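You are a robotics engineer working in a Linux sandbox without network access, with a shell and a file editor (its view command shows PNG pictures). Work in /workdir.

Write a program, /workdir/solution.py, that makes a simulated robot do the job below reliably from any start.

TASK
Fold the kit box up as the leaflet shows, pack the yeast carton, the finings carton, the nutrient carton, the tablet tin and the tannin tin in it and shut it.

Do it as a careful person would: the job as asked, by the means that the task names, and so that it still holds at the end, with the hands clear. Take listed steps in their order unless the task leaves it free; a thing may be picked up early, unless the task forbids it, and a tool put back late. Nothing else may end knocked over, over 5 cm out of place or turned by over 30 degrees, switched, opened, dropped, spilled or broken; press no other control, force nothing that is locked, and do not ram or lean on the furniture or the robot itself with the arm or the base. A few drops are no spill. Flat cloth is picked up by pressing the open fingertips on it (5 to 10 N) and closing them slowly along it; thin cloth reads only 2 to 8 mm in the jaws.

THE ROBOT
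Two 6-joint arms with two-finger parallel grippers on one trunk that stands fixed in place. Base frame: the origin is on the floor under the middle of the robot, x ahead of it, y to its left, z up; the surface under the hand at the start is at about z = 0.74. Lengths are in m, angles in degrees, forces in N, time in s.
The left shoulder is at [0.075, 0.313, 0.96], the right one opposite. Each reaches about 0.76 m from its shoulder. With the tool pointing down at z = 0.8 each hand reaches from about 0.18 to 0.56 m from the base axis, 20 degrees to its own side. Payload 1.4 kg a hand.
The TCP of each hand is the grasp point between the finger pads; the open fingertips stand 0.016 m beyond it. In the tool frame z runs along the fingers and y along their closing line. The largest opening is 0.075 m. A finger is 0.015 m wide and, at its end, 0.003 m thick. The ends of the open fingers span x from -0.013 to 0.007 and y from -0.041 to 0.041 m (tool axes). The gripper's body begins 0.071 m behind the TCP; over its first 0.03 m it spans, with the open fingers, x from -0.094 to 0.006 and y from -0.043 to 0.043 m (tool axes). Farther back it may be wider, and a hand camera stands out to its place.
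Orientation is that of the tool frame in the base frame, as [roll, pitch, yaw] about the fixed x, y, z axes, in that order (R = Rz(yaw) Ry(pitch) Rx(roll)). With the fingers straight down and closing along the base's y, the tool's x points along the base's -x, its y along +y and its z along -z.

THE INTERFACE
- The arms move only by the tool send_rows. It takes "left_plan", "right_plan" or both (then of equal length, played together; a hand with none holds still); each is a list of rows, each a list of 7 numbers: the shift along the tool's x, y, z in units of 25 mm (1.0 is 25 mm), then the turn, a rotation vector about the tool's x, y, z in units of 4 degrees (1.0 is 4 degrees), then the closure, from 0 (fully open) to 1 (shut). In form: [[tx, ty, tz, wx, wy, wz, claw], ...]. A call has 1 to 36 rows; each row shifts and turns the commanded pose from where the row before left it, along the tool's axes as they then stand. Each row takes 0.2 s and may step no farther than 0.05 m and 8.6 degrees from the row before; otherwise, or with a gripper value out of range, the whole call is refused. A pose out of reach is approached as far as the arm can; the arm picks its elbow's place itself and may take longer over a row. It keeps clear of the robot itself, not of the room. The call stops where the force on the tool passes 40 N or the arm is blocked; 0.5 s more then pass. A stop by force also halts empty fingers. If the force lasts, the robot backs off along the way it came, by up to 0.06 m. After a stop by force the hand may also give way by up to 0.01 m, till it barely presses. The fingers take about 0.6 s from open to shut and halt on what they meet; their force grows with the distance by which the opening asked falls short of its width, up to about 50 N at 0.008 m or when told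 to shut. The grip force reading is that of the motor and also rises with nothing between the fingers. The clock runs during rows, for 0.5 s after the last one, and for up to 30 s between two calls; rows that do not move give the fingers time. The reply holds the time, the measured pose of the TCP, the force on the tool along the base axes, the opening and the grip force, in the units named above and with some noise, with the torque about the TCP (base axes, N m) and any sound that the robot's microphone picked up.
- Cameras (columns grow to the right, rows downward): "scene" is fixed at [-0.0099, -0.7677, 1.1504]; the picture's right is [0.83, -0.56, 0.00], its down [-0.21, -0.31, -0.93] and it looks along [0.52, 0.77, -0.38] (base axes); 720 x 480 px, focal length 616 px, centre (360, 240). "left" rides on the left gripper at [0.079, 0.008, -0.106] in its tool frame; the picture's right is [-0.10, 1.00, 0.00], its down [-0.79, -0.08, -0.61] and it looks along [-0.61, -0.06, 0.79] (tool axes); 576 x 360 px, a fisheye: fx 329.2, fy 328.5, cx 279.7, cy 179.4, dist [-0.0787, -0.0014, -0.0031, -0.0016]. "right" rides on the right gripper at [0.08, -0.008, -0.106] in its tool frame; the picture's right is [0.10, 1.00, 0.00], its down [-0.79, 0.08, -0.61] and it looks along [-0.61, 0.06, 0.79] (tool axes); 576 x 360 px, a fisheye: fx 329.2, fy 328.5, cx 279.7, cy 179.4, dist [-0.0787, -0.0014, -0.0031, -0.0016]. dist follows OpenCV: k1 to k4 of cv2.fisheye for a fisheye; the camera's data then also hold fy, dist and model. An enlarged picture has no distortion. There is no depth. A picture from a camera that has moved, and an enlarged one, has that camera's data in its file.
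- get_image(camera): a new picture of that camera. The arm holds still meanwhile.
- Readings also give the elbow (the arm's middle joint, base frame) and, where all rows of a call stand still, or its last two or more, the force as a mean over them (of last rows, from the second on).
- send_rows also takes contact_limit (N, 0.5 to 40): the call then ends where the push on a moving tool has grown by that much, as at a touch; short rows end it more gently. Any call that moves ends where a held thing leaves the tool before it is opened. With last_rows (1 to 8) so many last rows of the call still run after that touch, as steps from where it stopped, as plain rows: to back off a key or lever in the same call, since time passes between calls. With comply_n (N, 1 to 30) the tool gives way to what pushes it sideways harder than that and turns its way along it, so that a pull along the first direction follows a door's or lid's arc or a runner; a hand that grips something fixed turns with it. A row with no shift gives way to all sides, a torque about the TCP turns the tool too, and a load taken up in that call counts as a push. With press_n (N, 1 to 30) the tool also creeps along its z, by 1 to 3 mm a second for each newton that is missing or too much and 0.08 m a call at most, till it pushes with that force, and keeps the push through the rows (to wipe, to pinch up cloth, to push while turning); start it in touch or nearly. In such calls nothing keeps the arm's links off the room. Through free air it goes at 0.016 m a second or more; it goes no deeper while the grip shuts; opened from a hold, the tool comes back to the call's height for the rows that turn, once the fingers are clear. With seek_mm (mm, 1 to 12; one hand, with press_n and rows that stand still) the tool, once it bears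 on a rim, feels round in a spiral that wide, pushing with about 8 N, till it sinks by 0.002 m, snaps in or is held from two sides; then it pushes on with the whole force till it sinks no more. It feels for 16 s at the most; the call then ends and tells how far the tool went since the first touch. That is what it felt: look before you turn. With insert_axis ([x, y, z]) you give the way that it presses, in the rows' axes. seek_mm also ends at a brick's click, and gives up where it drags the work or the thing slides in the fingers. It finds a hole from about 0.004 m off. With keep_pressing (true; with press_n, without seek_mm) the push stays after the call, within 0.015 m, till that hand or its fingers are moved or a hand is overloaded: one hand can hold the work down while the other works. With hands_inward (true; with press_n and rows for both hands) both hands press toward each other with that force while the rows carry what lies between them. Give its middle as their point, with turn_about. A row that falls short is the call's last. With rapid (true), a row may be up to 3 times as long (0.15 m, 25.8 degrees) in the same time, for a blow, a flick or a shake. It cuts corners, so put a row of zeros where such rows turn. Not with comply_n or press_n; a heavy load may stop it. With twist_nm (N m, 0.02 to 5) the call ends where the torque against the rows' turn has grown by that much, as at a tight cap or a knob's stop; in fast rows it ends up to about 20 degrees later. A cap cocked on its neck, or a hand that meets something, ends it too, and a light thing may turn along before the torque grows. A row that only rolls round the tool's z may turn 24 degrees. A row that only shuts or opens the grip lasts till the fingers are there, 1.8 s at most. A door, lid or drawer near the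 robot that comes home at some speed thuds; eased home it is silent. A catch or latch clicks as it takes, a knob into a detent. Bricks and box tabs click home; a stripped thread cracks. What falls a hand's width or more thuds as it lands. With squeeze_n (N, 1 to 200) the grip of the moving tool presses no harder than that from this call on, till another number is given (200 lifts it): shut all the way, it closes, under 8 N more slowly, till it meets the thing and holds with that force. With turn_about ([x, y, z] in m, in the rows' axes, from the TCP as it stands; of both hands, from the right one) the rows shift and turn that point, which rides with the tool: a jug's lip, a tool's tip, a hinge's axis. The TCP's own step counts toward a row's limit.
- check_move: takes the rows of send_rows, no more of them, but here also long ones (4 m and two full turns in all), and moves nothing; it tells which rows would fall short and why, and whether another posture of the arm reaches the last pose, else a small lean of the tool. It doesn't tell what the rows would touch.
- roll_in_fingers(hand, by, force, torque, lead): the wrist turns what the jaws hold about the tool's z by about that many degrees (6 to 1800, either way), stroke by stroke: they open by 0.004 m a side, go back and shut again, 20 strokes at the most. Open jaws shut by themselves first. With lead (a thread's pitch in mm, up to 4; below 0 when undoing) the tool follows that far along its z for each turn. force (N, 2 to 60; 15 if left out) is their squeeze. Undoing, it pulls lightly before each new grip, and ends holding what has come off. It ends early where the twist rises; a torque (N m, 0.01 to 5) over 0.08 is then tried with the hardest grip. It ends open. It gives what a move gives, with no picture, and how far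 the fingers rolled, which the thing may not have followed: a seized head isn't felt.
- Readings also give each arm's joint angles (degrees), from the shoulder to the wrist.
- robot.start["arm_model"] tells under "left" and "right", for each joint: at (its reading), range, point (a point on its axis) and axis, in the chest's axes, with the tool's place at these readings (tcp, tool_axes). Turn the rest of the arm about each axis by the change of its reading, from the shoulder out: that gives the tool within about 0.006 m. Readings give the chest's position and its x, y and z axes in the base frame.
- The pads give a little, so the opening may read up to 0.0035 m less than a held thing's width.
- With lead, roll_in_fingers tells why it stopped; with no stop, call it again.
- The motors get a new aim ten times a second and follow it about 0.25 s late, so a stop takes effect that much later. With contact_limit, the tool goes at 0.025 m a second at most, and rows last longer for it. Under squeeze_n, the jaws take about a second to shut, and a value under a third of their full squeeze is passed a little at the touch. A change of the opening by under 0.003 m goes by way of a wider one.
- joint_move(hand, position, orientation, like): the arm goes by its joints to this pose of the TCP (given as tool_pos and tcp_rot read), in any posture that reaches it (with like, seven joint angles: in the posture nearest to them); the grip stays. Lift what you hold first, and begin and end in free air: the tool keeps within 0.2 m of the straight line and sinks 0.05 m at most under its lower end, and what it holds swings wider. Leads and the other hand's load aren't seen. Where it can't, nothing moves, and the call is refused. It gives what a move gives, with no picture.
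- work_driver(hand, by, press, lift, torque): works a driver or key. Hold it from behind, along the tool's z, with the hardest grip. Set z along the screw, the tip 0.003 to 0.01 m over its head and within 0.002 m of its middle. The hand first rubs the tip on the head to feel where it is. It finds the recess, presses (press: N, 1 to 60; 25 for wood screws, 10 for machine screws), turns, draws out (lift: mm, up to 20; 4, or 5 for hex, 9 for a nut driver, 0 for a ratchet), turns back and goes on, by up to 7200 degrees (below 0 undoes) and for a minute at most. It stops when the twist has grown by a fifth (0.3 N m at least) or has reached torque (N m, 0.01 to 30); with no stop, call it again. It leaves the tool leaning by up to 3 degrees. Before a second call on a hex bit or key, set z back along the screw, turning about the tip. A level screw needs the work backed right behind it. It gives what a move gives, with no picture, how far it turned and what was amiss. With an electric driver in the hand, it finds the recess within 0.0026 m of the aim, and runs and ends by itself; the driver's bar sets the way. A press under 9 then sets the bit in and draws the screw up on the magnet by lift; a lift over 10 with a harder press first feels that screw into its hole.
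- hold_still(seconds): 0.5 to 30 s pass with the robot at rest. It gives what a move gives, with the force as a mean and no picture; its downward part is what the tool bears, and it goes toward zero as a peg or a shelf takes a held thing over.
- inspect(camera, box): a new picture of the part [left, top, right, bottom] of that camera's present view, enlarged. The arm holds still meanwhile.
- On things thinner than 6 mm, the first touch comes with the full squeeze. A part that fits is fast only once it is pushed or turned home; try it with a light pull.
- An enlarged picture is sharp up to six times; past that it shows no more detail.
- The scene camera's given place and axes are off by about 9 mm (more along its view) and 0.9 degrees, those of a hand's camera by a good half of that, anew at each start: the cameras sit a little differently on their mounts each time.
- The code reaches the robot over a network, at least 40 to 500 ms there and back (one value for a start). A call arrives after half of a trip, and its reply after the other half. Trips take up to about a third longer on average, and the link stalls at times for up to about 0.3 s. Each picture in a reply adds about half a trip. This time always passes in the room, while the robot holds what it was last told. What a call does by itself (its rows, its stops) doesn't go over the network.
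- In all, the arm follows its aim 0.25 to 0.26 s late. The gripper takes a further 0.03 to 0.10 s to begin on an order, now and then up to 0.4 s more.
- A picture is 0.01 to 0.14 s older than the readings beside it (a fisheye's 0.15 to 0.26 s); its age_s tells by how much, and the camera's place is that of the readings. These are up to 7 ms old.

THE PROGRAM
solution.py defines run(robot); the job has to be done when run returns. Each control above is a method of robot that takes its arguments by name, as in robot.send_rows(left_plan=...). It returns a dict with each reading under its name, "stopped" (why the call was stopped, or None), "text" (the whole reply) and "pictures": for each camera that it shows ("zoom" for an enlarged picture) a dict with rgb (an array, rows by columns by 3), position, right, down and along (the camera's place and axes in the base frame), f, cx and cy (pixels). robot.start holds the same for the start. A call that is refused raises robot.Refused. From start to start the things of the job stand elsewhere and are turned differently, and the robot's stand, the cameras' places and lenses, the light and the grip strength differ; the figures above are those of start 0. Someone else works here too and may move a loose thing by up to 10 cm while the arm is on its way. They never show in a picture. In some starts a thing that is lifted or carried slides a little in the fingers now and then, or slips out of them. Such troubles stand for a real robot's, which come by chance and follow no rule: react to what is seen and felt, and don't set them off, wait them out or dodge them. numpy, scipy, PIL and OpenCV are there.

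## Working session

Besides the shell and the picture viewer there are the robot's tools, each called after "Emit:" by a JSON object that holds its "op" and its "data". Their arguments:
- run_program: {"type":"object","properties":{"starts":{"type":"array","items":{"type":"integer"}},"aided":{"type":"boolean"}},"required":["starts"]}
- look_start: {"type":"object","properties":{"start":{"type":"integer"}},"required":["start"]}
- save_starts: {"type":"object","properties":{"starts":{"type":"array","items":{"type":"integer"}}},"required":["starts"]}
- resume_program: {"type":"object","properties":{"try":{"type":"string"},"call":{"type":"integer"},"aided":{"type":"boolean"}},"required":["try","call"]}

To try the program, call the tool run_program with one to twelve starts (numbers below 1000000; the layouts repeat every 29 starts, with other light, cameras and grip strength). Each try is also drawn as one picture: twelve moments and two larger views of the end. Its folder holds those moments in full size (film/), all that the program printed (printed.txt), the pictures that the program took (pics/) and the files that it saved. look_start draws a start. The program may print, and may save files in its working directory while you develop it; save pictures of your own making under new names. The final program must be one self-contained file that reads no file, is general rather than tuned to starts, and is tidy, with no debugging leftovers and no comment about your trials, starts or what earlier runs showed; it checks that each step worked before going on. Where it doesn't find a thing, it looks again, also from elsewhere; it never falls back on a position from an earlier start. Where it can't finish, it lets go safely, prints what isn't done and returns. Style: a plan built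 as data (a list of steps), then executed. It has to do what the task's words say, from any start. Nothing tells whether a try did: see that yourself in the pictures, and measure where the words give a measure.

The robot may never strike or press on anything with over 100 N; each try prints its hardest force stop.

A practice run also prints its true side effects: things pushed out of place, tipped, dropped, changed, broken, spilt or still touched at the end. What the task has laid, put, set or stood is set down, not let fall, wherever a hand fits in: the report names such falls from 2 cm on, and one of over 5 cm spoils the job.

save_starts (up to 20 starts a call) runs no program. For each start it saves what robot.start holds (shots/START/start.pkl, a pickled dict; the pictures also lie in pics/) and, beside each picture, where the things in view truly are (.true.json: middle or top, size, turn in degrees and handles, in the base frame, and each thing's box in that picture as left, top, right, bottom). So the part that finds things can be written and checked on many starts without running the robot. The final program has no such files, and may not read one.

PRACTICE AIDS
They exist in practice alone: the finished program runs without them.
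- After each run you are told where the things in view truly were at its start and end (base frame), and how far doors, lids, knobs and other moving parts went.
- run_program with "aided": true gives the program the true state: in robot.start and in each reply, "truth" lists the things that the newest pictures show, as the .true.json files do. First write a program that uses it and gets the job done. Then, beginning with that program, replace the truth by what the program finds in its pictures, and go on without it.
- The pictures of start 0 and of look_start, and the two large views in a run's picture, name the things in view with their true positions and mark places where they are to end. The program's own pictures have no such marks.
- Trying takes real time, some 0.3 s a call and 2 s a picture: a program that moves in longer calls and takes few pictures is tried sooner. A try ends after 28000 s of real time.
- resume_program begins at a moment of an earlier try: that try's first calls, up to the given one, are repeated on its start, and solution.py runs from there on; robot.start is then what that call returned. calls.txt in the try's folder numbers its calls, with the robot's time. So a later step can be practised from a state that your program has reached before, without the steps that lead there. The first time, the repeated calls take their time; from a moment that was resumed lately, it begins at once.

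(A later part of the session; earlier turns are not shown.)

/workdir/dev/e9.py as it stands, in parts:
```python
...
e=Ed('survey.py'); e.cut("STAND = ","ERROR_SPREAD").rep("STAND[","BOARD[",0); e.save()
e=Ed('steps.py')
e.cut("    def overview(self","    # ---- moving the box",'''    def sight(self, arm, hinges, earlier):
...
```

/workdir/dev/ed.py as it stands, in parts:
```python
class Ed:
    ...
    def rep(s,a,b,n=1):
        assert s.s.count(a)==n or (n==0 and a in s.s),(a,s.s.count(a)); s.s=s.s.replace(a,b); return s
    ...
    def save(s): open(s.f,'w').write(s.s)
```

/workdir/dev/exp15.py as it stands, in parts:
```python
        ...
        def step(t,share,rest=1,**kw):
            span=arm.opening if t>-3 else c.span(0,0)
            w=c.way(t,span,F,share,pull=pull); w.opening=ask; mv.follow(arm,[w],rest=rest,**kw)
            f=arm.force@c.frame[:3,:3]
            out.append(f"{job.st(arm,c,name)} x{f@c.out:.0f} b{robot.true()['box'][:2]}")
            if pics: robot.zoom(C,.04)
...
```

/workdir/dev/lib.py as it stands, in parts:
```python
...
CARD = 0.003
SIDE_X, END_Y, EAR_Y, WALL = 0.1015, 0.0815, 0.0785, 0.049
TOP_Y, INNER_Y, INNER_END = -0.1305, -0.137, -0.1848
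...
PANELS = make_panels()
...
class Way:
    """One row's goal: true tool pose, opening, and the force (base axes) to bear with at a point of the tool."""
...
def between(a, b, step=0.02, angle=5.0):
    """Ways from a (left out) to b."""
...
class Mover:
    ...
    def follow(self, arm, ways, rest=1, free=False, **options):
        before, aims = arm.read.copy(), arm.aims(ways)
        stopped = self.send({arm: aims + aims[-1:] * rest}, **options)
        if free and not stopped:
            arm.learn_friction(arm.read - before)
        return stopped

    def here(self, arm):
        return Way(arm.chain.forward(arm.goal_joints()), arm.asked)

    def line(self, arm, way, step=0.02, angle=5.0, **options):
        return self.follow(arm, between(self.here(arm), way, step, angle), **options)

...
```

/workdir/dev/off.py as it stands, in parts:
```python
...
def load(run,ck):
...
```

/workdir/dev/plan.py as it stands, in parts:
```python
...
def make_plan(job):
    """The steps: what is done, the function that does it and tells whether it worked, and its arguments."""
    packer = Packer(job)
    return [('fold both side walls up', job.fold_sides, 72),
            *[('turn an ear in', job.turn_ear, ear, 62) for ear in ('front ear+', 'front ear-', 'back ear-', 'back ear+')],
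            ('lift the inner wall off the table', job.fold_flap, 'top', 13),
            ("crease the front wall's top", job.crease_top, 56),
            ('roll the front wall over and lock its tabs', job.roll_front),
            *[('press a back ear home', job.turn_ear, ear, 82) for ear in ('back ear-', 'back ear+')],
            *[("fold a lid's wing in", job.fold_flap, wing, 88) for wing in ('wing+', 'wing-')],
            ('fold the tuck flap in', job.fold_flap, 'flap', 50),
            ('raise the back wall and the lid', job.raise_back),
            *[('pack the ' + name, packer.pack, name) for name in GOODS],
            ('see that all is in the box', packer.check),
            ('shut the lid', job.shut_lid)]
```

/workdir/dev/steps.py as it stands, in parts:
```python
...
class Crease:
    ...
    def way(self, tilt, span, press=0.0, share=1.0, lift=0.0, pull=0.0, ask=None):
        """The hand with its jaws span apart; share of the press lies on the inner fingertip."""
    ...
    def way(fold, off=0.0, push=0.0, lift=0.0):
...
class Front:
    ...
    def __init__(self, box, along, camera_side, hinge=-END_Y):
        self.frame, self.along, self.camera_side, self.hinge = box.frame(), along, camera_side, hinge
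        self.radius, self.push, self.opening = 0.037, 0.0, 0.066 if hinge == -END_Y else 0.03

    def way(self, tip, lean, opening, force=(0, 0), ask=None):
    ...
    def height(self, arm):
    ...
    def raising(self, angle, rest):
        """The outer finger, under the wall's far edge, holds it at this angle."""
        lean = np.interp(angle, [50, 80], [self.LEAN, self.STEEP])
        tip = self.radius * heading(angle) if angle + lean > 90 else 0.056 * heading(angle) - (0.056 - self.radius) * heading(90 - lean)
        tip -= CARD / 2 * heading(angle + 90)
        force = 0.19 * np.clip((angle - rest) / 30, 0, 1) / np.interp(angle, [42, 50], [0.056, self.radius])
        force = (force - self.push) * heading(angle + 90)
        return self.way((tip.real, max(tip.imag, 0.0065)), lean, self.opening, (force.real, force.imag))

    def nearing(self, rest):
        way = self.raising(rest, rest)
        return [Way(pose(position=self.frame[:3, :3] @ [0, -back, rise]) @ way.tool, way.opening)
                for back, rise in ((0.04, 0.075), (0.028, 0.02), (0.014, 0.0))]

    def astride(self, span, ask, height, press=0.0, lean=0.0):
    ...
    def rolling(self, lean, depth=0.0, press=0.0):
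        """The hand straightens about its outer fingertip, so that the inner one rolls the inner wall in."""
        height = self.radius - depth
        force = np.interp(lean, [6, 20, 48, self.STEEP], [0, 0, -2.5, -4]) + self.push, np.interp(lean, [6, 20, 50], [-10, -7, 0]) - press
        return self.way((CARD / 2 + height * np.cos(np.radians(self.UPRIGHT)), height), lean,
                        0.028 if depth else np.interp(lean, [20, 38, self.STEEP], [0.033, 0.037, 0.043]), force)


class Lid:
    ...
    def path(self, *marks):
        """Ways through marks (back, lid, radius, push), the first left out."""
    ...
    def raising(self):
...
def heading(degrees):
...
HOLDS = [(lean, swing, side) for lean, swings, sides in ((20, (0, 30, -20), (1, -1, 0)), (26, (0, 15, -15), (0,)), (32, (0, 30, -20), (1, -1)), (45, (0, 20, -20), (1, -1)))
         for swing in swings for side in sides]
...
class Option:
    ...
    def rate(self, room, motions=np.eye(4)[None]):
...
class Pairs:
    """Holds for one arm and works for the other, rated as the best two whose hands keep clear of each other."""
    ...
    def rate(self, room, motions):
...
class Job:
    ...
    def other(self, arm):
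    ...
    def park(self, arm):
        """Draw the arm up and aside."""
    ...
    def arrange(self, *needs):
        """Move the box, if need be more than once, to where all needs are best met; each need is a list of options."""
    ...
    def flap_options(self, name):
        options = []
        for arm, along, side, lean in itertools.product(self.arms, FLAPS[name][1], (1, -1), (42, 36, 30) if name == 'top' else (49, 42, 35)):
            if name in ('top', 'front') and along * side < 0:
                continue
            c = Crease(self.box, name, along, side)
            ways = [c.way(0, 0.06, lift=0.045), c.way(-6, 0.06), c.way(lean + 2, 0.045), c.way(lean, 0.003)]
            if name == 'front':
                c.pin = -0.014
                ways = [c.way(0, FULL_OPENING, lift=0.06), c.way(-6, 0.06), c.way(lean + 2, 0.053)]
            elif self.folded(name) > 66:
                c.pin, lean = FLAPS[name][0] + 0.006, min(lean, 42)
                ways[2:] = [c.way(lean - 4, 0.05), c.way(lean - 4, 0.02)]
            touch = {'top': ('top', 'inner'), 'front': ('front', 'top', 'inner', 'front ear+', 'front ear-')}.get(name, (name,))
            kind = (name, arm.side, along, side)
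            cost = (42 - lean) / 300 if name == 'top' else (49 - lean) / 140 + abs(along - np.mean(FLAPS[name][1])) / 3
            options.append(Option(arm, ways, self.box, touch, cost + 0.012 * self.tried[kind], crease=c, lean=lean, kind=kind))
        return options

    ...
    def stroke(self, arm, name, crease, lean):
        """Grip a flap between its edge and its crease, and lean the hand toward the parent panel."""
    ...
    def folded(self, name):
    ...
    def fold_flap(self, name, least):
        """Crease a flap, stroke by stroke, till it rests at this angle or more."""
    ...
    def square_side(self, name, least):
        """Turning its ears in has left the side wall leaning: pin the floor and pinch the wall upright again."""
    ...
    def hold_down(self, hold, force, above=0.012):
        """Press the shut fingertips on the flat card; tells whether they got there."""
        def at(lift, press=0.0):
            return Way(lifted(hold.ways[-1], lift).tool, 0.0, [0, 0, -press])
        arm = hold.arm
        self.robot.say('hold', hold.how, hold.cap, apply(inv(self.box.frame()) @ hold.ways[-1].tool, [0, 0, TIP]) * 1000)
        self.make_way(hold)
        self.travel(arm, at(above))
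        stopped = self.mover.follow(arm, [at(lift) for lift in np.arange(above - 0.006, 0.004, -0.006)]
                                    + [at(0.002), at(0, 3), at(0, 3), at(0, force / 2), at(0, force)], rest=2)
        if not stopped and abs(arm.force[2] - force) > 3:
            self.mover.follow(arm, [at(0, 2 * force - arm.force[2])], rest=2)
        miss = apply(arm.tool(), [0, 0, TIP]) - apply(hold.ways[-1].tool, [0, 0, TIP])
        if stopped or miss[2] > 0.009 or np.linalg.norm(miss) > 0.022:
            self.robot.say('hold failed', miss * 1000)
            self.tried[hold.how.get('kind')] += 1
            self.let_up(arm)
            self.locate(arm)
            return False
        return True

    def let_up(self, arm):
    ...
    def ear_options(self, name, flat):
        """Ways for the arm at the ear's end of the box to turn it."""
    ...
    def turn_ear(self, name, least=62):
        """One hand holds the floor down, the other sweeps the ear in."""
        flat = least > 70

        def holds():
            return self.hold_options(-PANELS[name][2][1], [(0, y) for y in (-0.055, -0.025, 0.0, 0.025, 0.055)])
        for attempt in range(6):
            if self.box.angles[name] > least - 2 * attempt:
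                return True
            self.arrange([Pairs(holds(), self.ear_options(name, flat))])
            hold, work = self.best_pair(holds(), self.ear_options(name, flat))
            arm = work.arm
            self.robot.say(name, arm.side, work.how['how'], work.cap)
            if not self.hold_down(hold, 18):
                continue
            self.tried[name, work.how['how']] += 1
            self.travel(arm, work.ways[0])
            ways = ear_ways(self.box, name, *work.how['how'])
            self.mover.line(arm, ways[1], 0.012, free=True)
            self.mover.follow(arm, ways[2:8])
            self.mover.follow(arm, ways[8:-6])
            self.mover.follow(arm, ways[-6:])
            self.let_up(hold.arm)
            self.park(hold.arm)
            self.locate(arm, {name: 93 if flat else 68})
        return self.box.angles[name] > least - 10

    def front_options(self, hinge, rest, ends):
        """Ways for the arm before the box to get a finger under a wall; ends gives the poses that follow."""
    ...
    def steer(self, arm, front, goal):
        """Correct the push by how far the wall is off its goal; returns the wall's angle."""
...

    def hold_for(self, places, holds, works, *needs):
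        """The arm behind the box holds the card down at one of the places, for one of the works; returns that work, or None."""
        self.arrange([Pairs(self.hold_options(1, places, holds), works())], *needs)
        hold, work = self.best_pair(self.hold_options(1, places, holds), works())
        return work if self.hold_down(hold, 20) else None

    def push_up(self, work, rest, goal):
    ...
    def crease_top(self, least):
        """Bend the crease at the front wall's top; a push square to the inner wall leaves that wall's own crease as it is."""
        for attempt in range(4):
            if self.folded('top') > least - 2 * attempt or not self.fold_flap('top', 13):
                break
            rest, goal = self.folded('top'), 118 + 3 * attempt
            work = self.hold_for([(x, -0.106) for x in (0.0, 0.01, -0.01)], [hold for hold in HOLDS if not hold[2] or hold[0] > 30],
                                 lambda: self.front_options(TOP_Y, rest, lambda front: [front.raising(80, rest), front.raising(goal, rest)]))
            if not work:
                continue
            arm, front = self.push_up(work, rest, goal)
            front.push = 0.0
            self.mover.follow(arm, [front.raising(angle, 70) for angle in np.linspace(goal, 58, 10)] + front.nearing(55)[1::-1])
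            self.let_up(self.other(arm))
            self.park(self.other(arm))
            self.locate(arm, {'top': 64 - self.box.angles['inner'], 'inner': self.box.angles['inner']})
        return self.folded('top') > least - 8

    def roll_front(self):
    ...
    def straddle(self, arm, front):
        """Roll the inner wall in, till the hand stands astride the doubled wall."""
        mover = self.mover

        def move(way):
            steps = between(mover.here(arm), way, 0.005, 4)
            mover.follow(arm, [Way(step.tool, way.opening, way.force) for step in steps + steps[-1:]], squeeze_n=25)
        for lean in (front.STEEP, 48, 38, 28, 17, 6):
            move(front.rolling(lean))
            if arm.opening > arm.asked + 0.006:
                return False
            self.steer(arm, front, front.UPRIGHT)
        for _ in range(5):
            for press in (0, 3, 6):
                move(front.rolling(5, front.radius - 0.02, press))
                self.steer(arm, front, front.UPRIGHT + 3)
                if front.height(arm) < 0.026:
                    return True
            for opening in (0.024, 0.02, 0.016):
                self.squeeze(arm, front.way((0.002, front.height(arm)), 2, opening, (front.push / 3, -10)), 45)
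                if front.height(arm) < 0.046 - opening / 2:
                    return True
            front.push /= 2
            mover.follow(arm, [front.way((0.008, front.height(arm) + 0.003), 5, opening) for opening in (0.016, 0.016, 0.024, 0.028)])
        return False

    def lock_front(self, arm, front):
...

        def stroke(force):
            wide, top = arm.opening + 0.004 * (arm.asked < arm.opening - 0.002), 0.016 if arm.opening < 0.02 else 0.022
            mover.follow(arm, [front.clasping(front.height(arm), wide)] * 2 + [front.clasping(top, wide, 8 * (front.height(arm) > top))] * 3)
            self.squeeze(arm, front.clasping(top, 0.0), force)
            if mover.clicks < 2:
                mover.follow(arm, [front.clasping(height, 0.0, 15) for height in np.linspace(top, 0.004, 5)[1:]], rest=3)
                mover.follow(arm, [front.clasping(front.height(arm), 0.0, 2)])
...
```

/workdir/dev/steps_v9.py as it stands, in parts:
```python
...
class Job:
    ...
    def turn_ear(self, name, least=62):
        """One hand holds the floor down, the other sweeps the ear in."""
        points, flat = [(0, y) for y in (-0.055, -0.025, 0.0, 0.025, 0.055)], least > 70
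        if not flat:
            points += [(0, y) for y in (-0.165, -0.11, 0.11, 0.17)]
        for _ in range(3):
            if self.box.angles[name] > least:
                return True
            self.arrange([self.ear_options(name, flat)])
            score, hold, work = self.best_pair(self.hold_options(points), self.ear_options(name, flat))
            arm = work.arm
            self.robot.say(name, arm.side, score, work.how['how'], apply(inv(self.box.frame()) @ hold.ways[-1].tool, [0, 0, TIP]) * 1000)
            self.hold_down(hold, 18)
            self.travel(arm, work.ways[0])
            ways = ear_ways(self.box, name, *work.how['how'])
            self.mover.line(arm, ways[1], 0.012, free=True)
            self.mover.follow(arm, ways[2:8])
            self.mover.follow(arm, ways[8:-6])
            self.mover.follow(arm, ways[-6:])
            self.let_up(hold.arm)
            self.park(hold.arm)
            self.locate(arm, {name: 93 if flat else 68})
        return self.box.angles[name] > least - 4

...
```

```bash
cd /workdir/dev; cat dbg.py; cat exp40.py; cat ck.sh tr.sh; cat roll.py; ls ../runs 2>/dev/null | tail -20; ls runs | tail -20
```

```text
import numpy as np, pickle, time, base64, zlib, sys
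np.set_printoptions(precision=1,suppress=True,linewidth=200)
SHORT={'left side':'side-','right side':'side+','left front ear':'front ear-','right front ear':'front ear+','left back ear':'back ear-','right back ear':'back ear+','front wall':'front','wall top':'top','inner wall':'inner','back wall':'back','lid':'lid','lid flap':'flap','left lid wing':'wing-','right lid wing':'wing+'}
class Log:
    def __init__(self, robot):
        self.r=robot; self.start=robot.start; self.Refused=robot.Refused; self.items=[]; self.note={}; self.extra={}; self.mover=None; self.box=None; self.shown={}; self.job=None; self.locates=[]; self.npics=0; self.t0=time.time()
        self.items.append(('start',{},self.strip(robot.start),{})); self.truth=robot.start.get('truth',[]); self.n=0; self.last=robot.start
    def strip(self,r):
        o={k:v for k,v in r.items() if k!='pictures'}
        o['pictures']={c:{k:v for k,v in p.items() if k!='rgb'} for c,p in r.get('pictures',{}).items()}
        return o
    def __getattr__(self,n):
        f=getattr(self.r,n)
        def g(**kw):
            r=f(**kw); self.n+=1; self.npics+=len(r.get('pictures',{}))
            note=dict(self.note)
            if self.mover: note['arms']={s:dict(aim=a.aim.copy(),goal=a.goal.copy(),lean=a.lean.copy(),errors=a.errors.copy(),state=a.state(),camera=a.camera(),tool=a.tool(),opening=a.opening) for s,a in self.mover.arms.items()}
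            if self.box: note['box']=(self.box.place.copy(),self.box.table,dict(self.box.angles))
            self.items.append((n,kw,self.strip(r),note))
            if 'truth' in r: self.truth=list({t['name']:t for t in self.truth+r['truth']}.values())
            if n=='send_rows': self.last=r
            self.trace(n,kw,r)
            if r.get('stopped') and 'left the tool' not in r['stopped']: print('  STOP',self.n,r['stopped'].split(';')[0].replace('(the readings are from after the stop)','').replace('stopped in ',''))
            return r
        return g
    def trace(self,n,kw,r):
        f=sys._getframe(2); names=[]
        while f and len(names)<2:
            if f.f_code.co_name not in ('send','follow','line','g','<lambda>','<listcomp>','swing'): names.append(f.f_code.co_name)
            f=f.f_back
        t=f"{self.n} {names[0][:9]}"
        if n not in ('send_rows',): t+=' '+n
        if self.mover and self.box and self.truth and 'gauge' in self.extra:
            b=self.truebox(); T=self.extra['gauge']@pose(rot([0,0,b[2]]),[b[0],b[1],self.box.table])
            for s,a in self.mover.arms.items():
                if s+'_plan' in kw:
                    a.take(r); tl=inv(T)@a.tool(); p=apply(tl,[0,0,TIP])*1000; g=apply(inv(T)@self.mover.here(a).tool,[0,0,TIP])*1000; F=a.force@T[:3,:3]
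                    t+=f" {s[0].upper()}({p[0]:.0f},{p[1]:.0f},{p[2]:.0f}) m({p[0]-g[0]:.0f},{p[1]-g[1]:.0f},{p[2]-g[2]:.0f}) z({np.degrees(np.arcsin(tl[0,2])):.0f},{np.degrees(np.arcsin(tl[1,2])):.0f}) F({F[0]:.0f},{F[1]:.0f},{F[2]:.0f}) o{a.opening*1000:.1f} g{r[s+'_finger_force']:.0f}"
        if self.truth:
            now=self.true(); old=self.shown
            for k in list(now)+[k for k in old if k not in now]:
                v=now.get(k,0); o=old.get(k,0)
                if (k=='box' and (o==0 or np.abs(np.array(v)-o).max()>1.1)) or (k!='box' and abs(v-o)>1.4):
                    t+=' '+k.replace('front ear','fe').replace('back ear','be')+'='+(f'{v:.0f}' if k!='box' else ','.join(f'{c:.0f}' for c in v)); old[k]=v
            self.shown=old
        for l in r.get('text','').split('\n'):
            if any(w in l for w in ('sound','hear','click','thud')): t+=' ['+l[:60]+']'
        if r.get('stopped'): t+=' STOP '+r['stopped'][11:50]
        open('trace.txt','a').write(t+'\n')
    def say(self,*a):
        t=' '.join(f'{x:.2f}' if isinstance(x,float) else np.array2string(x,precision=2) if isinstance(x,np.ndarray) else str(x) for x in a).replace("'",''); open('trace.txt','a').write('# '+t+'\n')
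    def true(self):
        o={}
        for t in self.truth:
            if t['name']=='kit box': o['box']=(*[round(c*1000) for c in t['centre']],t['yaw'],t['tilt'])
            elif t['name'][8:] in SHORT and abs(t['now'])>0.25: o[SHORT[t['name'][8:]]]=round(t['now'],1)
        return o
    def save(self):
        pickle.dump(self.items,open('log.pkl','wb')); pickle.dump(self.locates,open('locates.pkl','wb'))
    def checkpoint(self,name,quiet=False,**extra):
        self.extra.update(extra)
        d=dict(arms={s:{k:v for k,v in a.__dict__.items() if k!='chain'} for s,a in self.mover.arms.items()},box=dict(self.box.__dict__),n=self.n,truth=self.truth,extra={**getattr(self,'extra',{}),**extra},start={k:v for k,v in self.items[0][2].items()})
        if self.job and self.job.room.table: r=self.job.room; d['room']=dict(table=r.table,edge=r.edge,things={k:(v.frame,v.low,v.high) for k,v in r.things.items()})
        pickle.dump(d,open(f'ck_{name}.pkl','wb'))
        if not quiet: print('CHECKPOINT',name,'call',self.n)
    def restore(self):
        d=pickle.loads(zlib.decompress(base64.b64decode(STATE))); self.items[0]=('start',{},d['start'],{})
        self.start=d['start']; mv=Mover(self); self.mover=mv; self.n=d['n']
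        for s,a in mv.arms.items(): a.__dict__.update(d['arms'][s])
        self.box=Box(0,0,0,0); self.box.__dict__.update(d['box']); self.extra=d['extra']; box=self.box
        self.truth=list({t['name']:t for t in d['start'].get('truth',[])+d.get('truth',[])+self.truth}.values())
        self.roomstate=d.get('room')
        return mv,self.box
    def zoom(self,centre,half=0.09):
        p=self.items[0][2]['pictures']['scene']; c=apply(inv(read_camera(p)),centre); u,v=project(p,c); h=p['f']*half/c[2]
        return self.inspect(camera='scene',box=[int(max(0,u-1.5*h)),int(max(0,v-h)),int(min(720,u+1.5*h)),int(min(480,v+h))])
    def usetruth(self):
        for t in self.truth:
            if t['name'][8:] in SHORT: self.box.angles[SHORT[t['name'][8:]]]=t['now']
    def rep(self,tag,side='right'):
        a=self.mover.arms[side]; t=apply(inv(self.box.frame())@a.tool(),[0,0,TIP]); g=apply(inv(self.box.frame())@self.mover.here(a).tool,[0,0,TIP])
        print(self.n,tag,'tip',t*1000,'miss',(t-g)*1000,'F',a.force@self.box.frame()[:3,:3],'o',round(a.opening*1000,1),self.last.get(side+'_finger_force'),str(self.true()).replace("'",''),[l for l in self.last.get('text','').split('\n') if 'sound' in l or 'hear' in l or 'click' in l] or '')
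    def ang(self,name):
        return [t['now'] for t in self.truth if SHORT.get(t['name'][8:])==name][0] if any(SHORT.get(t['name'][8:])==name for t in self.truth) else 0.0
    def truebox(self):
        t=[t for t in self.truth if t['name']=='kit box'][0]; return np.array([*t['centre'][:2],np.radians(t['yaw'])])
    def sync(self):
        """box pose and angles from the truth, in the calibrated frame"""
        t=self.truebox(); T=pose(rot([0,0,t[2]]),[t[0],t[1],self.box.table])
        if 'gauge' not in self.extra: self.extra['gauge']=self.box.frame()@inv(T)
        T=self.extra['gauge']@T; self.box.place=np.array([T[0,3],T[1,3],np.arctan2(T[1,0],T[0,0])]); self.usetruth()
        return self.box.frame()

class Aided(Job):
    """the tracker, watched by the truth (if there is any)"""
    def sight(self, arm, hinges, earlier):
        s=Job.sight(self,arm,hinges,earlier); r=self.robot
        self.rec['views'].append(dict(n=r.n,pic=r.npics,side=arm.side,camera=s.camera,lens=arm.lens,card=arm.card,blockers=self.cloud(self.other(arm))[0],opening=arm.opening)); return s
    def locate(self, arm, expected={}):
        r=self.robot; box=self.box; rec=self.rec=dict(before=(box.place.copy(),dict(box.angles)),expected=dict(expected),fixed=set(box.fixed),table=box.table,views=[],caller=sys._getframe(1).f_code.co_name)
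        if r.r.__class__.__name__=='Mock': box.angles.update(expected); box.angles.update({k:np.float64(v) for k,v in box.angles.items()}); self.sight(arm,list(expected),[]); return
        Job.locate(self,arm,expected); mine=rec['fit']=(box.place.copy(),dict(box.angles))
        if r.truth:
            r.sync(); rec['true']=(box.place.copy(),dict(box.angles),r.true()['box'][-1]); dp=mine[0]-box.place; dp[2]=(dp[2]+np.pi)%(2*np.pi)-np.pi
            da={h:mine[1][h]-box.angles[h] for h in HINGES}; da['top']+=da.pop('inner'); da={h:round(v) for h,v in da.items() if abs(v)>4 and h not in box.fixed}
            gross=np.hypot(*dp[:2])>.012 or abs(dp[2])>.08 or any(abs(v)>20 for v in da.values())
            r.say('GROSS' if gross else 'err',np.round(dp*[1000,1000,57.3]).astype(int),da or '')
            if gross: print('GROSS',r.n,rec['caller'],np.round(dp*[1000,1000,57.3]),da)
            else: box.place=mine[0].copy(); box.angles.update(mine[1])
        else: r.say('box',np.round(box.place*[1000,1000,57.3]).astype(int),{h:round(v) for h,v in box.angles.items() if abs(v)>3})
        r.locates.append(rec); r.checkpoint(str(r.n),quiet=True)
    def hold_down(self,hold,force,above=0.012):
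        if self.robot.r.__class__.__name__!='Mock': return Job.hold_down(self,hold,force,above)
        self.travel(hold.arm,hold.ways[-1]); self.mover.follow(hold.arm,[Way(hold.ways[-1].tool,0.0,[0,0,-force])]); return True
    def true_room(self, edge=None):
        from scipy.ndimage import distance_transform_edt
        T={t['name']:t for t in self.robot.truth}; G=self.robot.extra['gauge']; P=np.dstack([GRID,np.full(GRID.shape[:2],.74)])
        free=GRID[...,0]>edge; self.room.edge=edge; self.room.table=self.box.table
        goods=[t for n,t in T.items() if 'carton' in n or ' tin' in n]; yaw=np.radians(goods[0]['yaw']); R=rot([0,0,yaw]); C=np.array([t['centre'] for t in goods])@R; c=(C.min(0)+C.max(0))/2@R.T
        self.room.things['tray']=Slab(G@pose(R,[c[0],c[1],.74]),[-.1,-.115,0],[.1,.115,.028])
        if 'kit box leaflet' in T:
            l=T['kit box leaflet']; F=G@pose(rot([0,0,np.radians(l['yaw']+90)]),[*l['centre'][:2],.74])
            self.room.things['leaflet foot']=Slab(F,[-.1,-.23,0],[.1,.23,.01]); self.room.things['leaflet']=Slab(F@pose(turn([0,1,0],35),[-.095,0,0]),[0,-.23,0],[.01,.23,.32])
        for s in self.room.things.values(): free&=s.distance(P)>0.001
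        self.room.free=distance_transform_edt(free)*CELL
class T(Aided):
    def locate(self,arm,expected={}):
        if 'front' in expected and expected['front']>40: raise SystemExit
        Aided.locate(self,arm,expected)
def run(robot):
    import traceback
    robot=Log(robot)
    try:
        mv,box=robot.restore(); job=robot.job=T(robot,mv,box)
        d=robot.roomstate; job.room.table,job.room.edge=d['table'],d['edge']; job.room.things={k:Slab(*v) for k,v in d['things'].items()}; job.room.map()
        if robot.truth: robot.sync()
        if robot.r.__class__.__name__=='Mock':
            job.straddle=lambda a,f:(Job.straddle(job,a,f),True)[1]
        print(job.roll_front(),robot.true())
    except SystemExit: print(robot.true(),mv.clicks)
    except Exception: print(traceback.format_exc()[-900:])
    finally: robot.save()
#!/bin/bash
# ck.sh runs/xxx name : embed that checkpoint as state.py
python3 -c "
import zlib,base64,pickle
b=open('/workdir/$1/ck_$2.pkl','rb').read(); print('resume at call',pickle.loads(b)['n'])
open('/workdir/dev/state.py','w').write('STATE=%r\n'%base64.b64encode(zlib.compress(b)))"
#!/bin/bash
# tr.sh run from to : compact trace
d=$(ls -d /workdir/runs/$1* | head -1)
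awk -v a=${2:-0} -v b=${3:-99999} '{ if ($1!="#") n=$1+0; if (n>=a && n<=b && ($0 ~ /STOP|=|\[/ || ($2!="travel" && $2!="trim" && $2!="locate"))) print }' $d/trace.txt | sed 's/ stroke//; s/-0\([,)]\)/0\1/g; s/,74[0-9],/,/' | cut -c1-${4:-150}
import re,sys
run,s,lo,hi=sys.argv[1],sys.argv[2],int(sys.argv[3]),int(sys.argv[4])
st=dict.fromkeys(['front','top','inner','fe+','fe-','side+','side-'],0); last=None
for l in open(f'../runs/{run}_start{s}/trace.txt'):
    if l.startswith('#'): continue
    n=int(l.split()[0]); ch={k:int(v) for k,v in re.findall(r' (top|inner|front|fe[+-]|side[+-])=(-?\d+)',l)}; st.update(ch)
    m=re.search(r'([LR])\((\S+)\) m\((\S+)\) z\((\S+)\) F\((\S+)\) o(\S+) g(\d+)',l)
    if lo<=n<=hi and (ch or 'STOP' in l or 'click' in l) and m:
        print(n,m[1],m[2].split(',',1)[1],'z'+m[4].split(',')[1],'F'+m[5].split(',',1)[1],'o'+m[6][:-2],'g'+m[7],'| f{front} t{top}/{inner} e{0}/{1} s{2}/{3}'.format(st['fe+'],st['fe-'],st['side+'],st['side-'],**st),'STOP' if 'STOP' in l else '','CLICK' if 'click' in l else '')
074_start5
074_start8
075_start10
075_start16
075_start20
075_start21
075_start22
075_start23
075_start24
075_start25
075_start26
075_start27
075_start28
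075_start3
076_start20
077_start20
078_start20
079_start20
080_start20
081_start20ls: cannot access 'runs': No such file or directory
```

```bash
cd /workdir/dev; cat s56.py sd3.py st.py; python3 sd3.py 075; python3 s56.py 075 21 23 16 25 26 | cut -c1-170; head -c 1500 ../runs/075_start21/printed.txt
```

```text
import re,sys
for s in sys.argv[2:]:
    L=open(f'../runs/{sys.argv[1]}_start{s}/trace.txt').read().split('\n')
    step=None; out=[]; st={'top':0,'inner':0,'front':0}
    for l in L:
        m=re.match(r'# STEP (\d+)',l)
        if m: step=int(m.group(1)); 
        if m and step in(5,6): out.append(f'\n  S{step}')
        if step in (5,6):
            if l.startswith('# top ('): out.append('|'+l[11:34].replace(' ',''))
            if l.startswith('# hold {'): out.append('|H'+re.sub(r'\s+',' ',l[14:]))
            if l.startswith('# push up'): out.append('|P'+l[10:])
            if not l.startswith('#'):
                ch=dict(re.findall(r' (top|inner|front)=(-?\d+)',l))
                if ch:
                    st.update({k:int(v) for k,v in ch.items()}); out.append(f"{st['top']}/{st['inner']}")
    print('==',s,' '.join(out))
import re,sys,glob
for f in sorted(glob.glob(f'../runs/{sys.argv[1]}_start*/trace.txt')):
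    st={'side+':0,'side-':0}; mx=dict(st); out=[]
    for l in open(f):
        m=re.match(r'# STEP (\d+)',l)
        if m and int(m[1]) in (1,3,5,7): out.append(f"S{m[1]} {st['side+']}/{st['side-']}"+(f" max {mx['side+']}/{mx['side-']}" if m[1]=='1' else ''))
        if l[0]!='#':
            for k,v in re.findall(r' (side[+-])=(-?\d+)',l): st[k]=int(v); mx[k]=max(mx[k],int(v))
    print(f[8:20],*out,sep=' | ')
import sys,re,glob
for d in sorted(glob.glob(f'/workdir/runs/{sys.argv[1]}*'),key=lambda d:int(d.split('start')[-1])):
    print('==',d.split('/')[-1]); n=0; cnt={}; step=None
    lo,hi=(int(sys.argv[2]),int(sys.argv[3])) if len(sys.argv)>3 else (0,99)
    for l in open(d+'/trace.txt'):
        if l[0]!='#':
            n=int(l.split()[0]); 
            if 'get_image' in l: cnt['pic']=cnt.get('pic',0)+1
            if 'STOP' in l: cnt['STOP']=cnt.get('STOP',0)+1
            if 'slide' in l or ' drag' in l: cnt['mv']=cnt.get('mv',0)+1
        elif l.startswith('# STEP'): step=int(l.split()[2]); cnt={}; n0=n
        elif l.startswith('# {box') and lo<=step<=hi:
            b=re.search(r'\((.*?)\)',l).group(1).split(', '); a=dict((k.strip(),float(v)) for k,v in re.findall(r', ([a-z +-]+): ([-\d.]+)',l))
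            g=lambda *k:'/'.join(f'{a.get(x,0):.0f}' for x in k)
            print(f"{step:2d} {n0}-{n} ({b[0]},{b[1]},{b[3][:-2]}) S{g('side+','side-')} FE{g('front ear+','front ear-')} BE{g('back ear+','back ear-')} F{g('front','top','inner')}"+(f" W{g('wing+','wing-','flap')} B{g('back','lid')}" if step>9 else ''),' '.join(f'{k}{v}' for k,v in cnt.items()))
075_start10/ | S1 77/73 max 142/132 | S3 71/64 | S5 70/65
075_start16/ | S1 74/78 max 135/140 | S3 74/78 | S5 72/70 | S7 70/70
075_start20/ | S1 73/81 max 134/143 | S3 72/77 | S5 67/75 | S7 67/75
075_start21/ | S1 75/81 max 134/141 | S3 68/77 | S5 75/70 | S7 75/70
075_start22/ | S1 74/76 max 133/137 | S3 68/77
075_start23/ | S1 79/79 max 139/141 | S3 73/73 | S5 63/66 | S7 63/71
075_start24/ | S1 76/78 max 139/138 | S3 71/77 | S5 69/74
075_start25/ | S1 79/79 max 136/141 | S3 65/80 | S5 74/72 | S7 70/72
075_start26/ | S1 81/82 max 146/142 | S3 76/76 | S5 77/75 | S7 77/75
075_start27/ | S1 77/72 max 140/130 | S3 75/70 | S5 75/66 | S7 75/66
075_start28/ | S1 78/81 max 138/141 | S3 78/78 | S5 62/74 | S7 62/74
075_start3/t | S1 83/83 max 142/144 | S3 74/81 | S5 76/73 | S7 76/73
== 21 
  S5 |right,0.018,1)42[0 |right,0.036,1)42[0 7/0 |right,0.036,1)42[0 14/0 
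  S6 |H(right, 45, 0, 1)} 0.11 [ 2. -106. 5.] |P0.04 1 25/6 33/10 38/11 57/11 70/11 85/11 98/11 114/11 58/2
== 23 
  S5 |right,0.036,1)42[0 12/36 0/14 |right,0.036,1)42[0 0/16 0/14 
  S6 |H(right, 45, 20, 1)} 0.09 [ 21.28 -110.1 5. ] |P-0.04 1 5/21 13/33 31/38 39/38 45/39 57/39 65/39 81/39 41/21
== 16 
  S5 |right,0.036,1)42[0 |right,0.036,1)42[0 2/0 2/3 0/8 |right,0.036,1)42[0 12/44 3/28 0/20 
  S6 |H(right, 45, 20, 1)} 0.10 [ 21.28 -110.1 5. ] |P-0.04 1 8/34 14/48 14/52 14/68 14/87 13/100 13/115 2/60
== 25 
  S5 |right,0.036,1)42[0 0/6 |right,0.036,1)42[0 0/8 13/39 0/15 |right,0.036,1)42[0 12/49 3/31 0/22 
  S6 |H(right, 45, 20, 1)} 0.13 [ 21.28 -110.1 5. ] |P-0.04 1 7/35 14/46 18/52 20/67 20/87 20/100 20/115 9/59
== 26 
  S5 |right,0.018,1)42[0 0/6 |right,0.018,1)42[0 |right,0.018,1)42[0 0/11 3/11 |right,0.018,1)42[0 
  S6 |H(right, 45, 20, 1)} 0.12 [ 11.28 -110.1 5. ] |P-0.04 -1 3/7 0/2 23/39 4/13 |H(right, 45, 0, 1)} 0.10 [ 2. -106. 5.] |P0.04 1 10/20 17/29 24/36 42/36 55/36 66/36 78
blank True 3 [ 438. -206.] 176 (428, -210, 741, 175.0, 0)
room 57 edge 0.239 [(array([0.6, 0.2]), -10), (array([ 0.7, -0.2]), -3)]
  STOP 68 row 12 (right hand): the arm was blocked (hand on something outside)
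  STOP 97 row 7 (right hand): the arm was blocked (hand on something outside)
  STOP 99 row 7 (right hand): the arm was blocked (hand on something outside)
0:191 1:206 2:235 3:249 4:280 5:329 6:351 7:506 8:520 9:535 10:628 11:696 12:735 13:784 14:809 15:832 16:869 17:894 18:937 19:963 20:1038
real 2358 cpu 240 clock 2485.3
```

```bash
cd /workdir/dev; for s in 24 10; do head -3 ../runs/075_start$s/printed.txt | cut -c1-200; awk '/^# STEP 5/{p=1} p&&/^# (STEP|arrange|pair|hold|\{box)/' ../runs/075_start$s/trace.txt | cut -c1-130 | head -14; done; sed -n 1,200p room.py
```

```text
blank True 3 [ 312. -338.] 4 (317, -347, 741, 5.0, 0)
room 57 edge 0.15 [(array([0.5, 0.1]), -82), (array([ 0.6, -0.3]), 9)]
  STOP 201 row 9 (left hand): the arm was blocked (hand on something outside)
# STEP 5 lift the inner wall off the table top 13
# arrange [0.06] [0.06] [  0. -60.   0.] -20.00
# arrange [0.06] [0.06] [  0. -30.   0.] 0.00
# {box: (352, -379, 742, 13.0, 0), back ear+: 70.3, side+: 69.6, flap: 0.4, back ear-: 65.7, side-: 74.0, front ear+: 67.4, front:
# STEP 6 crease the front walls top 56
# arrange [-1.08] [-0.19] [-100.   90.    0.] -10.00
# arrange [-0.21] [-0.21] [0. 0. 0.] 0.00
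# pair -0.23 -0.21 -0.01
# hold {kind: (left, 45, 0, 1)} 0.12 [  12. -106.    5.]
# hold failed [ 1.92 -1.6   0.77]
# arrange [-0.24] [-0.24] [0. 0. 0.] 0.00
# pair -0.26 -0.24 -0.01
# hold {kind: (left, 45, -20, 1)} 0.12 [   1.28 -110.1     5.  ]
# hold failed [-3.12  3.78  4.51]
blank True 3 [ 288. -350.] 4 (277, -329, 741, 4.0, 0)
room 56 edge 0.103 [(array([0.4, 0.1]), 70), (array([ 0.5, -0.3]), -3)]
  STOP 257 row 9 (left hand): the arm was blocked (hand on something outside)
# STEP 5 lift the inner wall off the table top 13
# arrange [0.06] [0.09] [ 20. -30.   0.] 0.00
# {box: (318, -370, 742, 14.0, 0), back ear+: 68.8, wing-: 0.3, back ear-: 67.6, side+: 68.6, side-: 65.3, front: 0.6, top: 1.2, i
# STEP 6 crease the front walls top 56
# arrange [-0.89] [-0.42] [-80.  30.   0.] -20.00
# arrange [-0.44] [-0.44] [0. 0. 0.] 0.00
# pair -0.47 -0.44 -0.20
# hold {kind: (left, 45, 20, -1)} 0.14 [ -21.28 -110.1     5.  ]
# hold failed [28.36 36.93 52.7 ]
# arrange [-0.48] [-0.48] [0. 0. 0.] 0.00
# pair -0.51 -0.48 -0.20
# hold {kind: (left, 45, 20, -1)} 0.12 [ -21.28 -110.1     5.  ]
# hold failed [ 16.06  72.44 138.63]
# arrange [-0.53] [-0.53] [0. 0. 0.] 0.00


# ---------------------------------------------------------------- room to move
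# A finger from its end on: place along the tool's z, its back along x, its thickness
FINGER = np.array([(0.016, -0.007, 0.003), (0.0, -0.018, 0.008), (-0.015, -0.028, 0.012), (-0.03, -0.04, 0.016),
                   (-0.045, -0.06, 0.02), (-0.052, -0.094, 0.02), (-0.065, -0.094, 0.023)])


def make_hand(spacing):
    """Points on the hand (tool frame), and the way each goes as the jaws open."""
    def row(a, b):
        return np.linspace(a, b, 2 + int(np.abs(np.subtract(a, b)).max() / spacing))
    rows = np.unique(np.vstack([row(a, b) for a, b in zip(FINGER, FINGER[1:])]).round(6), axis=0)
    finger = np.array([(x, y, z) for z, back, thick in rows for x in row(back, 0.007) for y in (0.0, thick)])
    body = list(itertools.product(row(-0.094, 0.006), row(-0.043, 0.043), (-0.071, -0.101)))
    body += itertools.product(row(0.025, 0.098), (-0.02, 0.02), (-0.09, -0.125))
    body += [(-0.044 + 0.034 * np.cos(a), 0.034 * np.sin(a), z) for a in np.arange(6) * np.pi / 3 for z in (-0.13, -0.165)]
    return (np.vstack([finger, finger * [1, -1, 1], body]),
            np.outer([0.5] * len(finger) + [-0.5] * len(finger) + [0.0] * len(body), [0, 1, 0]))


HAND, HAND_OPENS = make_hand(0.036)
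SKIN, SKIN_OPENS = make_hand(0.012)
LINKS = np.array([[1 - s, s, 0, 0] for s in (0.5, 0.75)] + [[0, 1 - s, s, 0] for s in np.linspace(0, 1, 6)]
                 + [[0, 0, 0.5, 0.5], [0, 0, 0, 1]])
BOARD = np.array([[-0.3, -0.455, 0.825], [0.155, 0.455, 0.882]])      # the robot's own shoulder board
COLUMN, OVERHANG = 0.09, 0.1      # how near the robot's column, and how far past the table's edge, flat card may lie
CELL = 0.005
GRID = np.stack(np.meshgrid(np.arange(0.0, 0.9, CELL), np.arange(-0.8, 0.7, CELL), indexing='ij'), -1)
GIRTH = np.r_[np.zeros(len(HAND)), np.full(len(LINKS), 0.038)]


def hand_points(tool, opening):
    return apply(tool, HAND + HAND_OPENS * opening)


def skin_points(ways):
    return np.vstack([apply(way.tool, SKIN + SKIN_OPENS * way.opening) for way in ways])


def finger_edges(tool, opening):
    """Points close together along the fingers' outer edges."""
    rows = np.vstack([np.linspace(a, b, 8, endpoint=False) for a, b in zip(FINGER[:4], FINGER[1:])])
    return apply(tool, [(x, side * (opening / 2 + thick), z) for z, back, thick in rows for x in (back, 0.007) for side in (1, -1)])


def footprint(box):
    """Points round the parts of the box that lie low, in the base frame."""
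    points = []
    for name, frame in panel_frames(box.angles).items():
        outline = np.c_[PANELS[name][3], np.zeros(len(PANELS[name][3]))]
        for a, b in zip(outline, np.roll(outline, 1, 0)):
            points += list(apply(frame, np.linspace(a, b, 1 + int(np.linalg.norm(b - a) / 0.03), endpoint=False)))
    return apply(box.frame(), [point for point in points if point[2] < 0.06])


class Slab:
    """A block that the arms keep clear of."""

    def __init__(self, frame, low, high):
        self.frame, self.low, self.high = frame, np.array(low, float), np.array(high, float)

    def distance(self, points):
        local = apply(inv(self.frame), points)
        outside = np.maximum(self.low - local, local - self.high)
        return np.linalg.norm(np.maximum(outside, 0), axis=-1) + np.minimum(outside.max(-1), 0)


def panel_slabs(box, skip=(), low=False):
    """The panels that stand up from the table; with low, the flat ones too."""
    slabs = []
    for name, frame in panel_frames(box.angles).items():
        outline = np.array(PANELS[name][3])
        if name not in skip and (low or apply(frame, np.c_[outline, np.zeros(len(outline))])[:, 2].max() > 0.008):
            slabs.append(Slab(box.frame() @ frame, [*outline.min(0), -0.002], [*outline.max(0), CARD + 0.002]))
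    return slabs


class Room:
    """What is in the arms' way."""

    def __init__(self):
        self.board = Slab(np.eye(4), *BOARD)
        self.things, self.table, self.edge = {}, None, None
        self.free = np.zeros(GRID.shape[:2])      # distance from each point of the table to the nearest thing or edge

    def map(self):
        points = np.dstack([GRID, np.full(GRID.shape[:2], self.table)])
        free = points[..., 0] > max(self.edge - OVERHANG, COLUMN)
        for slab in self.things.values():
            free &= slab.distance(points) > 0.001
        self.free = (distance_transform_edt(free) - distance_transform_edt(~free)) * CELL

    def margin(self, points):
        cells = np.round((points[..., :2] - GRID[0, 0]) / CELL).astype(int)
        return self.free[np.clip(cells[..., 0], 0, len(GRID) - 1), np.clip(cells[..., 1], 0, GRID.shape[1] - 1)]

    @staticmethod
    def postures(arm, ways, motions=np.eye(4)[None]):
        """For each motion of each way: how far the joints keep from their ends (radians), and points on the arm."""
        tools = (motions[:, None] @ np.array([way.tool for way in ways])).reshape(-1, 4, 4)
        q, spare, joints = arm.chain.inverse(tools)
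        q = q - arm.errors[:6]
        free = np.minimum(np.minimum(q - arm.chain.low, arm.chain.high - q).min(1) - 0.03, 8 * (spare - 0.008))
        local = np.tile(HAND + HAND_OPENS * np.array([way.opening for way in ways])[:, None, None], (len(motions), 1, 1))
        return free, np.concatenate([local @ tools[:, :3, :3].transpose(0, 2, 1) + tools[:, None, :3, 3], LINKS @ joints], 1)

    @staticmethod
    def apart(points, others):
        """Ease of two arms beside each other."""
        tree = [cKDTree(others[:, part].reshape(-1, 3)) for part in (GIRTH == 0, GIRTH > 0)]
        least = min((tree[0].query(points)[0] - GIRTH).min(), (tree[1].query(points)[0] - GIRTH - GIRTH.max() - 0.015).min())
        return 10 * (least - 0.025)

    def ease(self, arm, ways, motions=np.eye(4)[None]):
        """Above 0 where the arm can follow the ways, so moved, with room to spare; 0.1 is about 6 degrees or 1 cm."""
        free, points = self.postures(arm, ways, motions)
        points = points[free > -0.3]
        hands = points[:, GIRTH == 0]
        foot = np.linalg.norm(hands[..., :2] - arm.chain.points[0, :2], axis=-1) - 0.085
        rooms = [np.where(hands[..., 2] > self.board.high[2], foot, 1.0), self.board.distance(hands) - 0.024]
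        rooms += [slab.distance(points) - GIRTH - 0.012 for slab in self.things.values()]
        if self.things:
            rooms.append(np.where(hands[..., 2] < self.table + 0.011, hands[..., 0] - self.edge + 0.005, 1.0))
        free[free > -0.3] = np.minimum(free[free > -0.3], 10 * np.hstack(rooms).min(1))
        return free.reshape(len(motions), -1).min(1)
```

```bash
cd /workdir/dev; cp steps.py steps_v15.py; cat ed.py; cat > /tmp/p1.py <<'EOF'
import sys; sys.path.insert(0,'/workdir/dev')
from ed import Ed
e=Ed('steps.py')
e.rep("""        self.radius, self.push, self.opening = 0.037, 0.0, 0.066 if hinge == -END_Y else 0.03
""","""        self.radius, self.push, self.opening = 0.037, 0.0, 0.066 if hinge == -END_Y else 0.04
""")
e.rep('''        """The outer finger, under the wall's far edge, holds it at this angle."""
        lean = np.interp(angle, [50, 80], [self.LEAN, self.STEEP])
        tip = self.radius * heading(angle) if angle + lean > 90 else 0.056 * heading(angle) - (0.056 - self.radius) * heading(90 - lean)
        tip -= CARD / 2 * heading(angle + 90)
        force = 0.19 * np.clip((angle - rest) / 30, 0, 1) / np.interp(angle, [42, 50], [0.056, self.radius])
        force = (force - self.push) * heading(angle + 90)
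''','''        """The outer finger, under the wall's far edge, holds it at this angle.

        A push near the top crease, with a pull along the card, bends that crease and spares the inner wall's.
        """
        lean, radius, pull = np.interp(angle, [50, 80], [self.LEAN, self.STEEP]), self.radius, 0.0
        if self.hinge == TOP_Y:
            radius, pull = np.interp(angle, [22, 42, 120], [radius, 0.025, 0.029]), np.interp(angle, [max(42, rest), max(52, rest + 10)], [0, 3])
        tip = radius * heading(angle) if angle + lean > 90 else 0.056 * heading(angle) - (0.056 - radius) * heading(90 - lean)
        tip -= CARD / 2 * heading(angle + 90)
        force = 0.19 * np.clip((angle - rest) / 30, 0, 1) / np.interp(angle, [42, 50], [0.056, radius])
        force = (force - self.push) * heading(angle + 90) + pull * heading(angle)
''')
e.rep("(42, 36, 30) if name == 'top'","(39, 34, 30) if name == 'top'")
e.rep("cost = (42 - lean) / 300 if name == 'top'","cost = (39 - lean) / 300 if name == 'top'")
e.rep("""        if not stopped and abs(arm.force[2] - force) > 3:
""","""        stopped = None if stopped == 'out of reach' and arm.force[2] > 0.6 * force else stopped
        if not stopped and abs(arm.force[2] - force) > 3:
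""") if 0 else None
e.rep("""        return work if self.hold_down(hold, 20) else None
""","""        return work if hold.rate(self.room)[0] > least and self.hold_down(hold, 20) else None
""")
e.rep("def hold_for(self, places, holds, works, *needs):","def hold_for(self, places, holds, works, *needs, least=-1.0):")
e.rep('''        """Bend the crease at the front wall's top; a push square to the inner wall leaves that wall's own crease as it is."""
        for attempt in range(4):
            if self.folded('top') > least - 2 * attempt or not self.fold_flap('top', 13):
                break
            rest, goal = self.folded('top'), 118 + 3 * attempt
            work = self.hold_for([(x, -0.106) for x in (0.0, 0.01, -0.01)], [hold for hold in HOLDS if not hold[2] or hold[0] > 30],
                                 lambda: self.front_options(TOP_Y, rest, lambda front: [front.raising(80, rest), front.raising(goal, rest)]))
''','''        """Bend the crease at the front wall's top; where no hand reaches to hold that wall down, the other pinches it alone."""
        for attempt in range(3):
            if self.folded('top') > least - 4 * attempt or not self.fold_flap('top', 11.5):
                break
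            rest, goal = self.folded('top'), 124 + 3 * attempt
            work = self.hold_for([(x, -0.106) for x in (0.0, 0.01, -0.01)], [hold for hold in HOLDS if not hold[2] or hold[0] > 30],
                                 lambda: self.front_options(TOP_Y, rest, lambda front: [front.raising(80, rest), front.raising(goal, rest)]), least=-0.12)
''')
e.rep("        return self.folded('top') > least - 8\n","        return self.fold_flap('top', least - 8)\n")
e.rep("""            self.let_up(self.other(arm))
            self.mover.line(arm, front.astride(0.012, arm.asked, 0.09), free=True)
            self.park(self.other(arm))
""","""            self.mover.line(arm, front.astride(0.012, arm.asked, 0.075), 0.012)
            self.let_up(self.other(arm))
            self.park(self.other(arm))
""")
e.rep("""        def move(way):
            steps = between(mover.here(arm), way, 0.005, 4)
            mover.follow(arm, [Way(step.tool, way.opening, way.force) for step in steps + steps[-1:]], squeeze_n=25)
        for lean in (front.STEEP, 48, 38, 28, 17, 6):
            move(front.rolling(lean))
""","""        def move(way, grip):
            steps = between(mover.here(arm), way, 0.005, 4)
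            mover.follow(arm, [Way(step.tool, way.opening, way.force) for step in steps + steps[-1:]], squeeze_n=grip)
        for lean in (front.STEEP, 48, 38, 28, 17, 6):
            move(front.rolling(lean), 25)
""")
e.rep("""                move(front.rolling(5, front.radius - 0.02, press))
                self.steer(arm, front, front.UPRIGHT + 3)
                if front.height(arm) < 0.026:
                    return True
""","""                move(front.rolling(5, front.radius - 0.023, press), 50)
                self.steer(arm, front, front.UPRIGHT + 3)
                if front.height(arm) < 0.03:
                    return arm.opening < 0.034
                if front.height(arm) < 0.039:
                    break
""")
e.rep("0.028 if depth else","0.027 if depth else")
e.rep("""                stroke(force)
        if mover.clicks < 2 and arm.opening < 0.017:
""","""                stroke(force)
            if not 0.007 < arm.opening < 0.032:
                return False
        if mover.clicks < 2 and arm.opening < 0.017:
""")
e.rep("""            self.arrange([Pairs(holds(), self.ear_options(name, flat))])
""","""            if not flat:
                self.square_side(PANELS[name][0], 66)
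            self.arrange([Pairs(holds(), self.ear_options(name, flat))])
""")
e.save()
e=Ed('plan.py')
e.rep("job.fold_sides, 72),","job.fold_sides, 84),")
e.rep("""            ('lift the inner wall off the table', job.fold_flap, 'top', 13),
""","""            *[('set a side wall upright again', job.square_side, side, 82) for side in ('side+', 'side-')],
            ('lift the inner wall off the table', job.fold_flap, 'top', 11.5),
""")
e.save()
EOF
python3 /tmp/p1.py; grep -n "hold failed" -B3 -A3 ../runs/075_start24/trace.txt | head -24 | cut -c1-170; python3 - <<'EOF'
import pickle
it=pickle.load(open('/workdir/runs/075_start24/log.pkl','rb'))
k=0
for i,(n,kw,r,note) in enumerate(it):
    if 'out of reach' in r.get('text',''):
        print(i,r['stopped'],[l[:260] for l in r['text'].split('\n') if 'reach' in l]); k+=1
        if k>2: break
EOF
```

```text
class Ed:
    def __init__(s,f): s.f='/workdir/dev/'+f; s.s=open(s.f).read()
    def rep(s,a,b,n=1):
        assert s.s.count(a)==n or (n==0 and a in s.s),(a,s.s.count(a)); s.s=s.s.replace(a,b); return s
    def cut(s,a,b,new=''):
        i=s.s.index(a); j=s.s.index(b,i) if b else len(s.s); s.s=s.s[:i]+new+s.s[j:]; return s
    def save(s): open(s.f,'w').write(s.s)
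235-199 play L(8,54,94) m(-5,-2,7) z(-0,-46) F(-2,4,0) o0.1 g31
236-200 play L(9,56,16) m(-4,1,-1) z(-0,-45) F(-1,4,1) o0.1 g31
237-201 play L(8,52,10) m(-4,-3,5) z(-0,-45) F(-1,4,11) o0.1 g31 box=357,-375,741,11,0 STOP row 9 (left hand): the arm was blocked 
238:# hold failed [-6.28 -1.39 -1.97]
239-202 play L(7,84,61) m(0,2,-7) z(-1,-44) F(1,-4,-1) o0.1 g31
240-203 play L(37,120,138) m(1,2,-11) z(11,-39) F(0,-4,-1) o75.0 g0
241-204 view get_image
--
551-445 play L(11,-100,9) m(1,3,-9) z(-0,-46) F(-0,-0,-0) o0.0 g32
552-446 play L(12,-108,8) m(2,-5,2) z(0,-49) F(-0,-2,7) o0.0 g32
553-447 reseat joint_move
554:# hold failed [ 1.92 -1.6   0.77]
555-448 play L(16,-73,59) m(3,8,-11) z(0,-47) F(0,-4,-0) o0.0 g32
556-449 play L(21,-85,160) m(8,-5,-3) z(0,-50) F(0,0,-2) o0.0 g32
557-450 play L(6,71,180) m(-1,-3,1) z(19,-20) F(1,-4,0) o74.9 g0
--
571-458 play L(-1,-107,32) m(1,-2,14) z(-12,-46) F(-0,0,1) o0.0 g42
572-459 play L(-2,-110,14) m(1,-6,7) z(-12,-48) F(0,-1,1) o0.0 g43
573-460 reseat joint_move
574:# hold failed [-3.12  3.78  4.51]
575-461 play L(6,-78,68) m(-1,3,-5) z(-12,-47) F(1,-3,-0) o0.0 g42 box=251,-292,742,3,0
576-462 play L(7,-80,157) m(1,1,-6) z(-12,-48) F(-0,1,-1) o0.0 g43
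577-463 play L(5,83,166) m(-3,10,-13) z(19,-19) F(1,-2,-1) o74.8 g0
--
443 None ["left hand out of reach, approached as far as the arm can: row 4 (row 4: the arm would meet the robot's body; short by 0.005 m and 1.0 degrees)"]
446 None ["left hand out of reach, approached as far as the arm can: row 6 (row 6: the arm would meet the robot's body; short by 0.026 m and 4.0 degrees)"]
456 None ['left hand out of reach, approached as far as the arm can: row 12 (row 12: the arm is stretched; short by 0.007 m and 3.0 degrees)']
```

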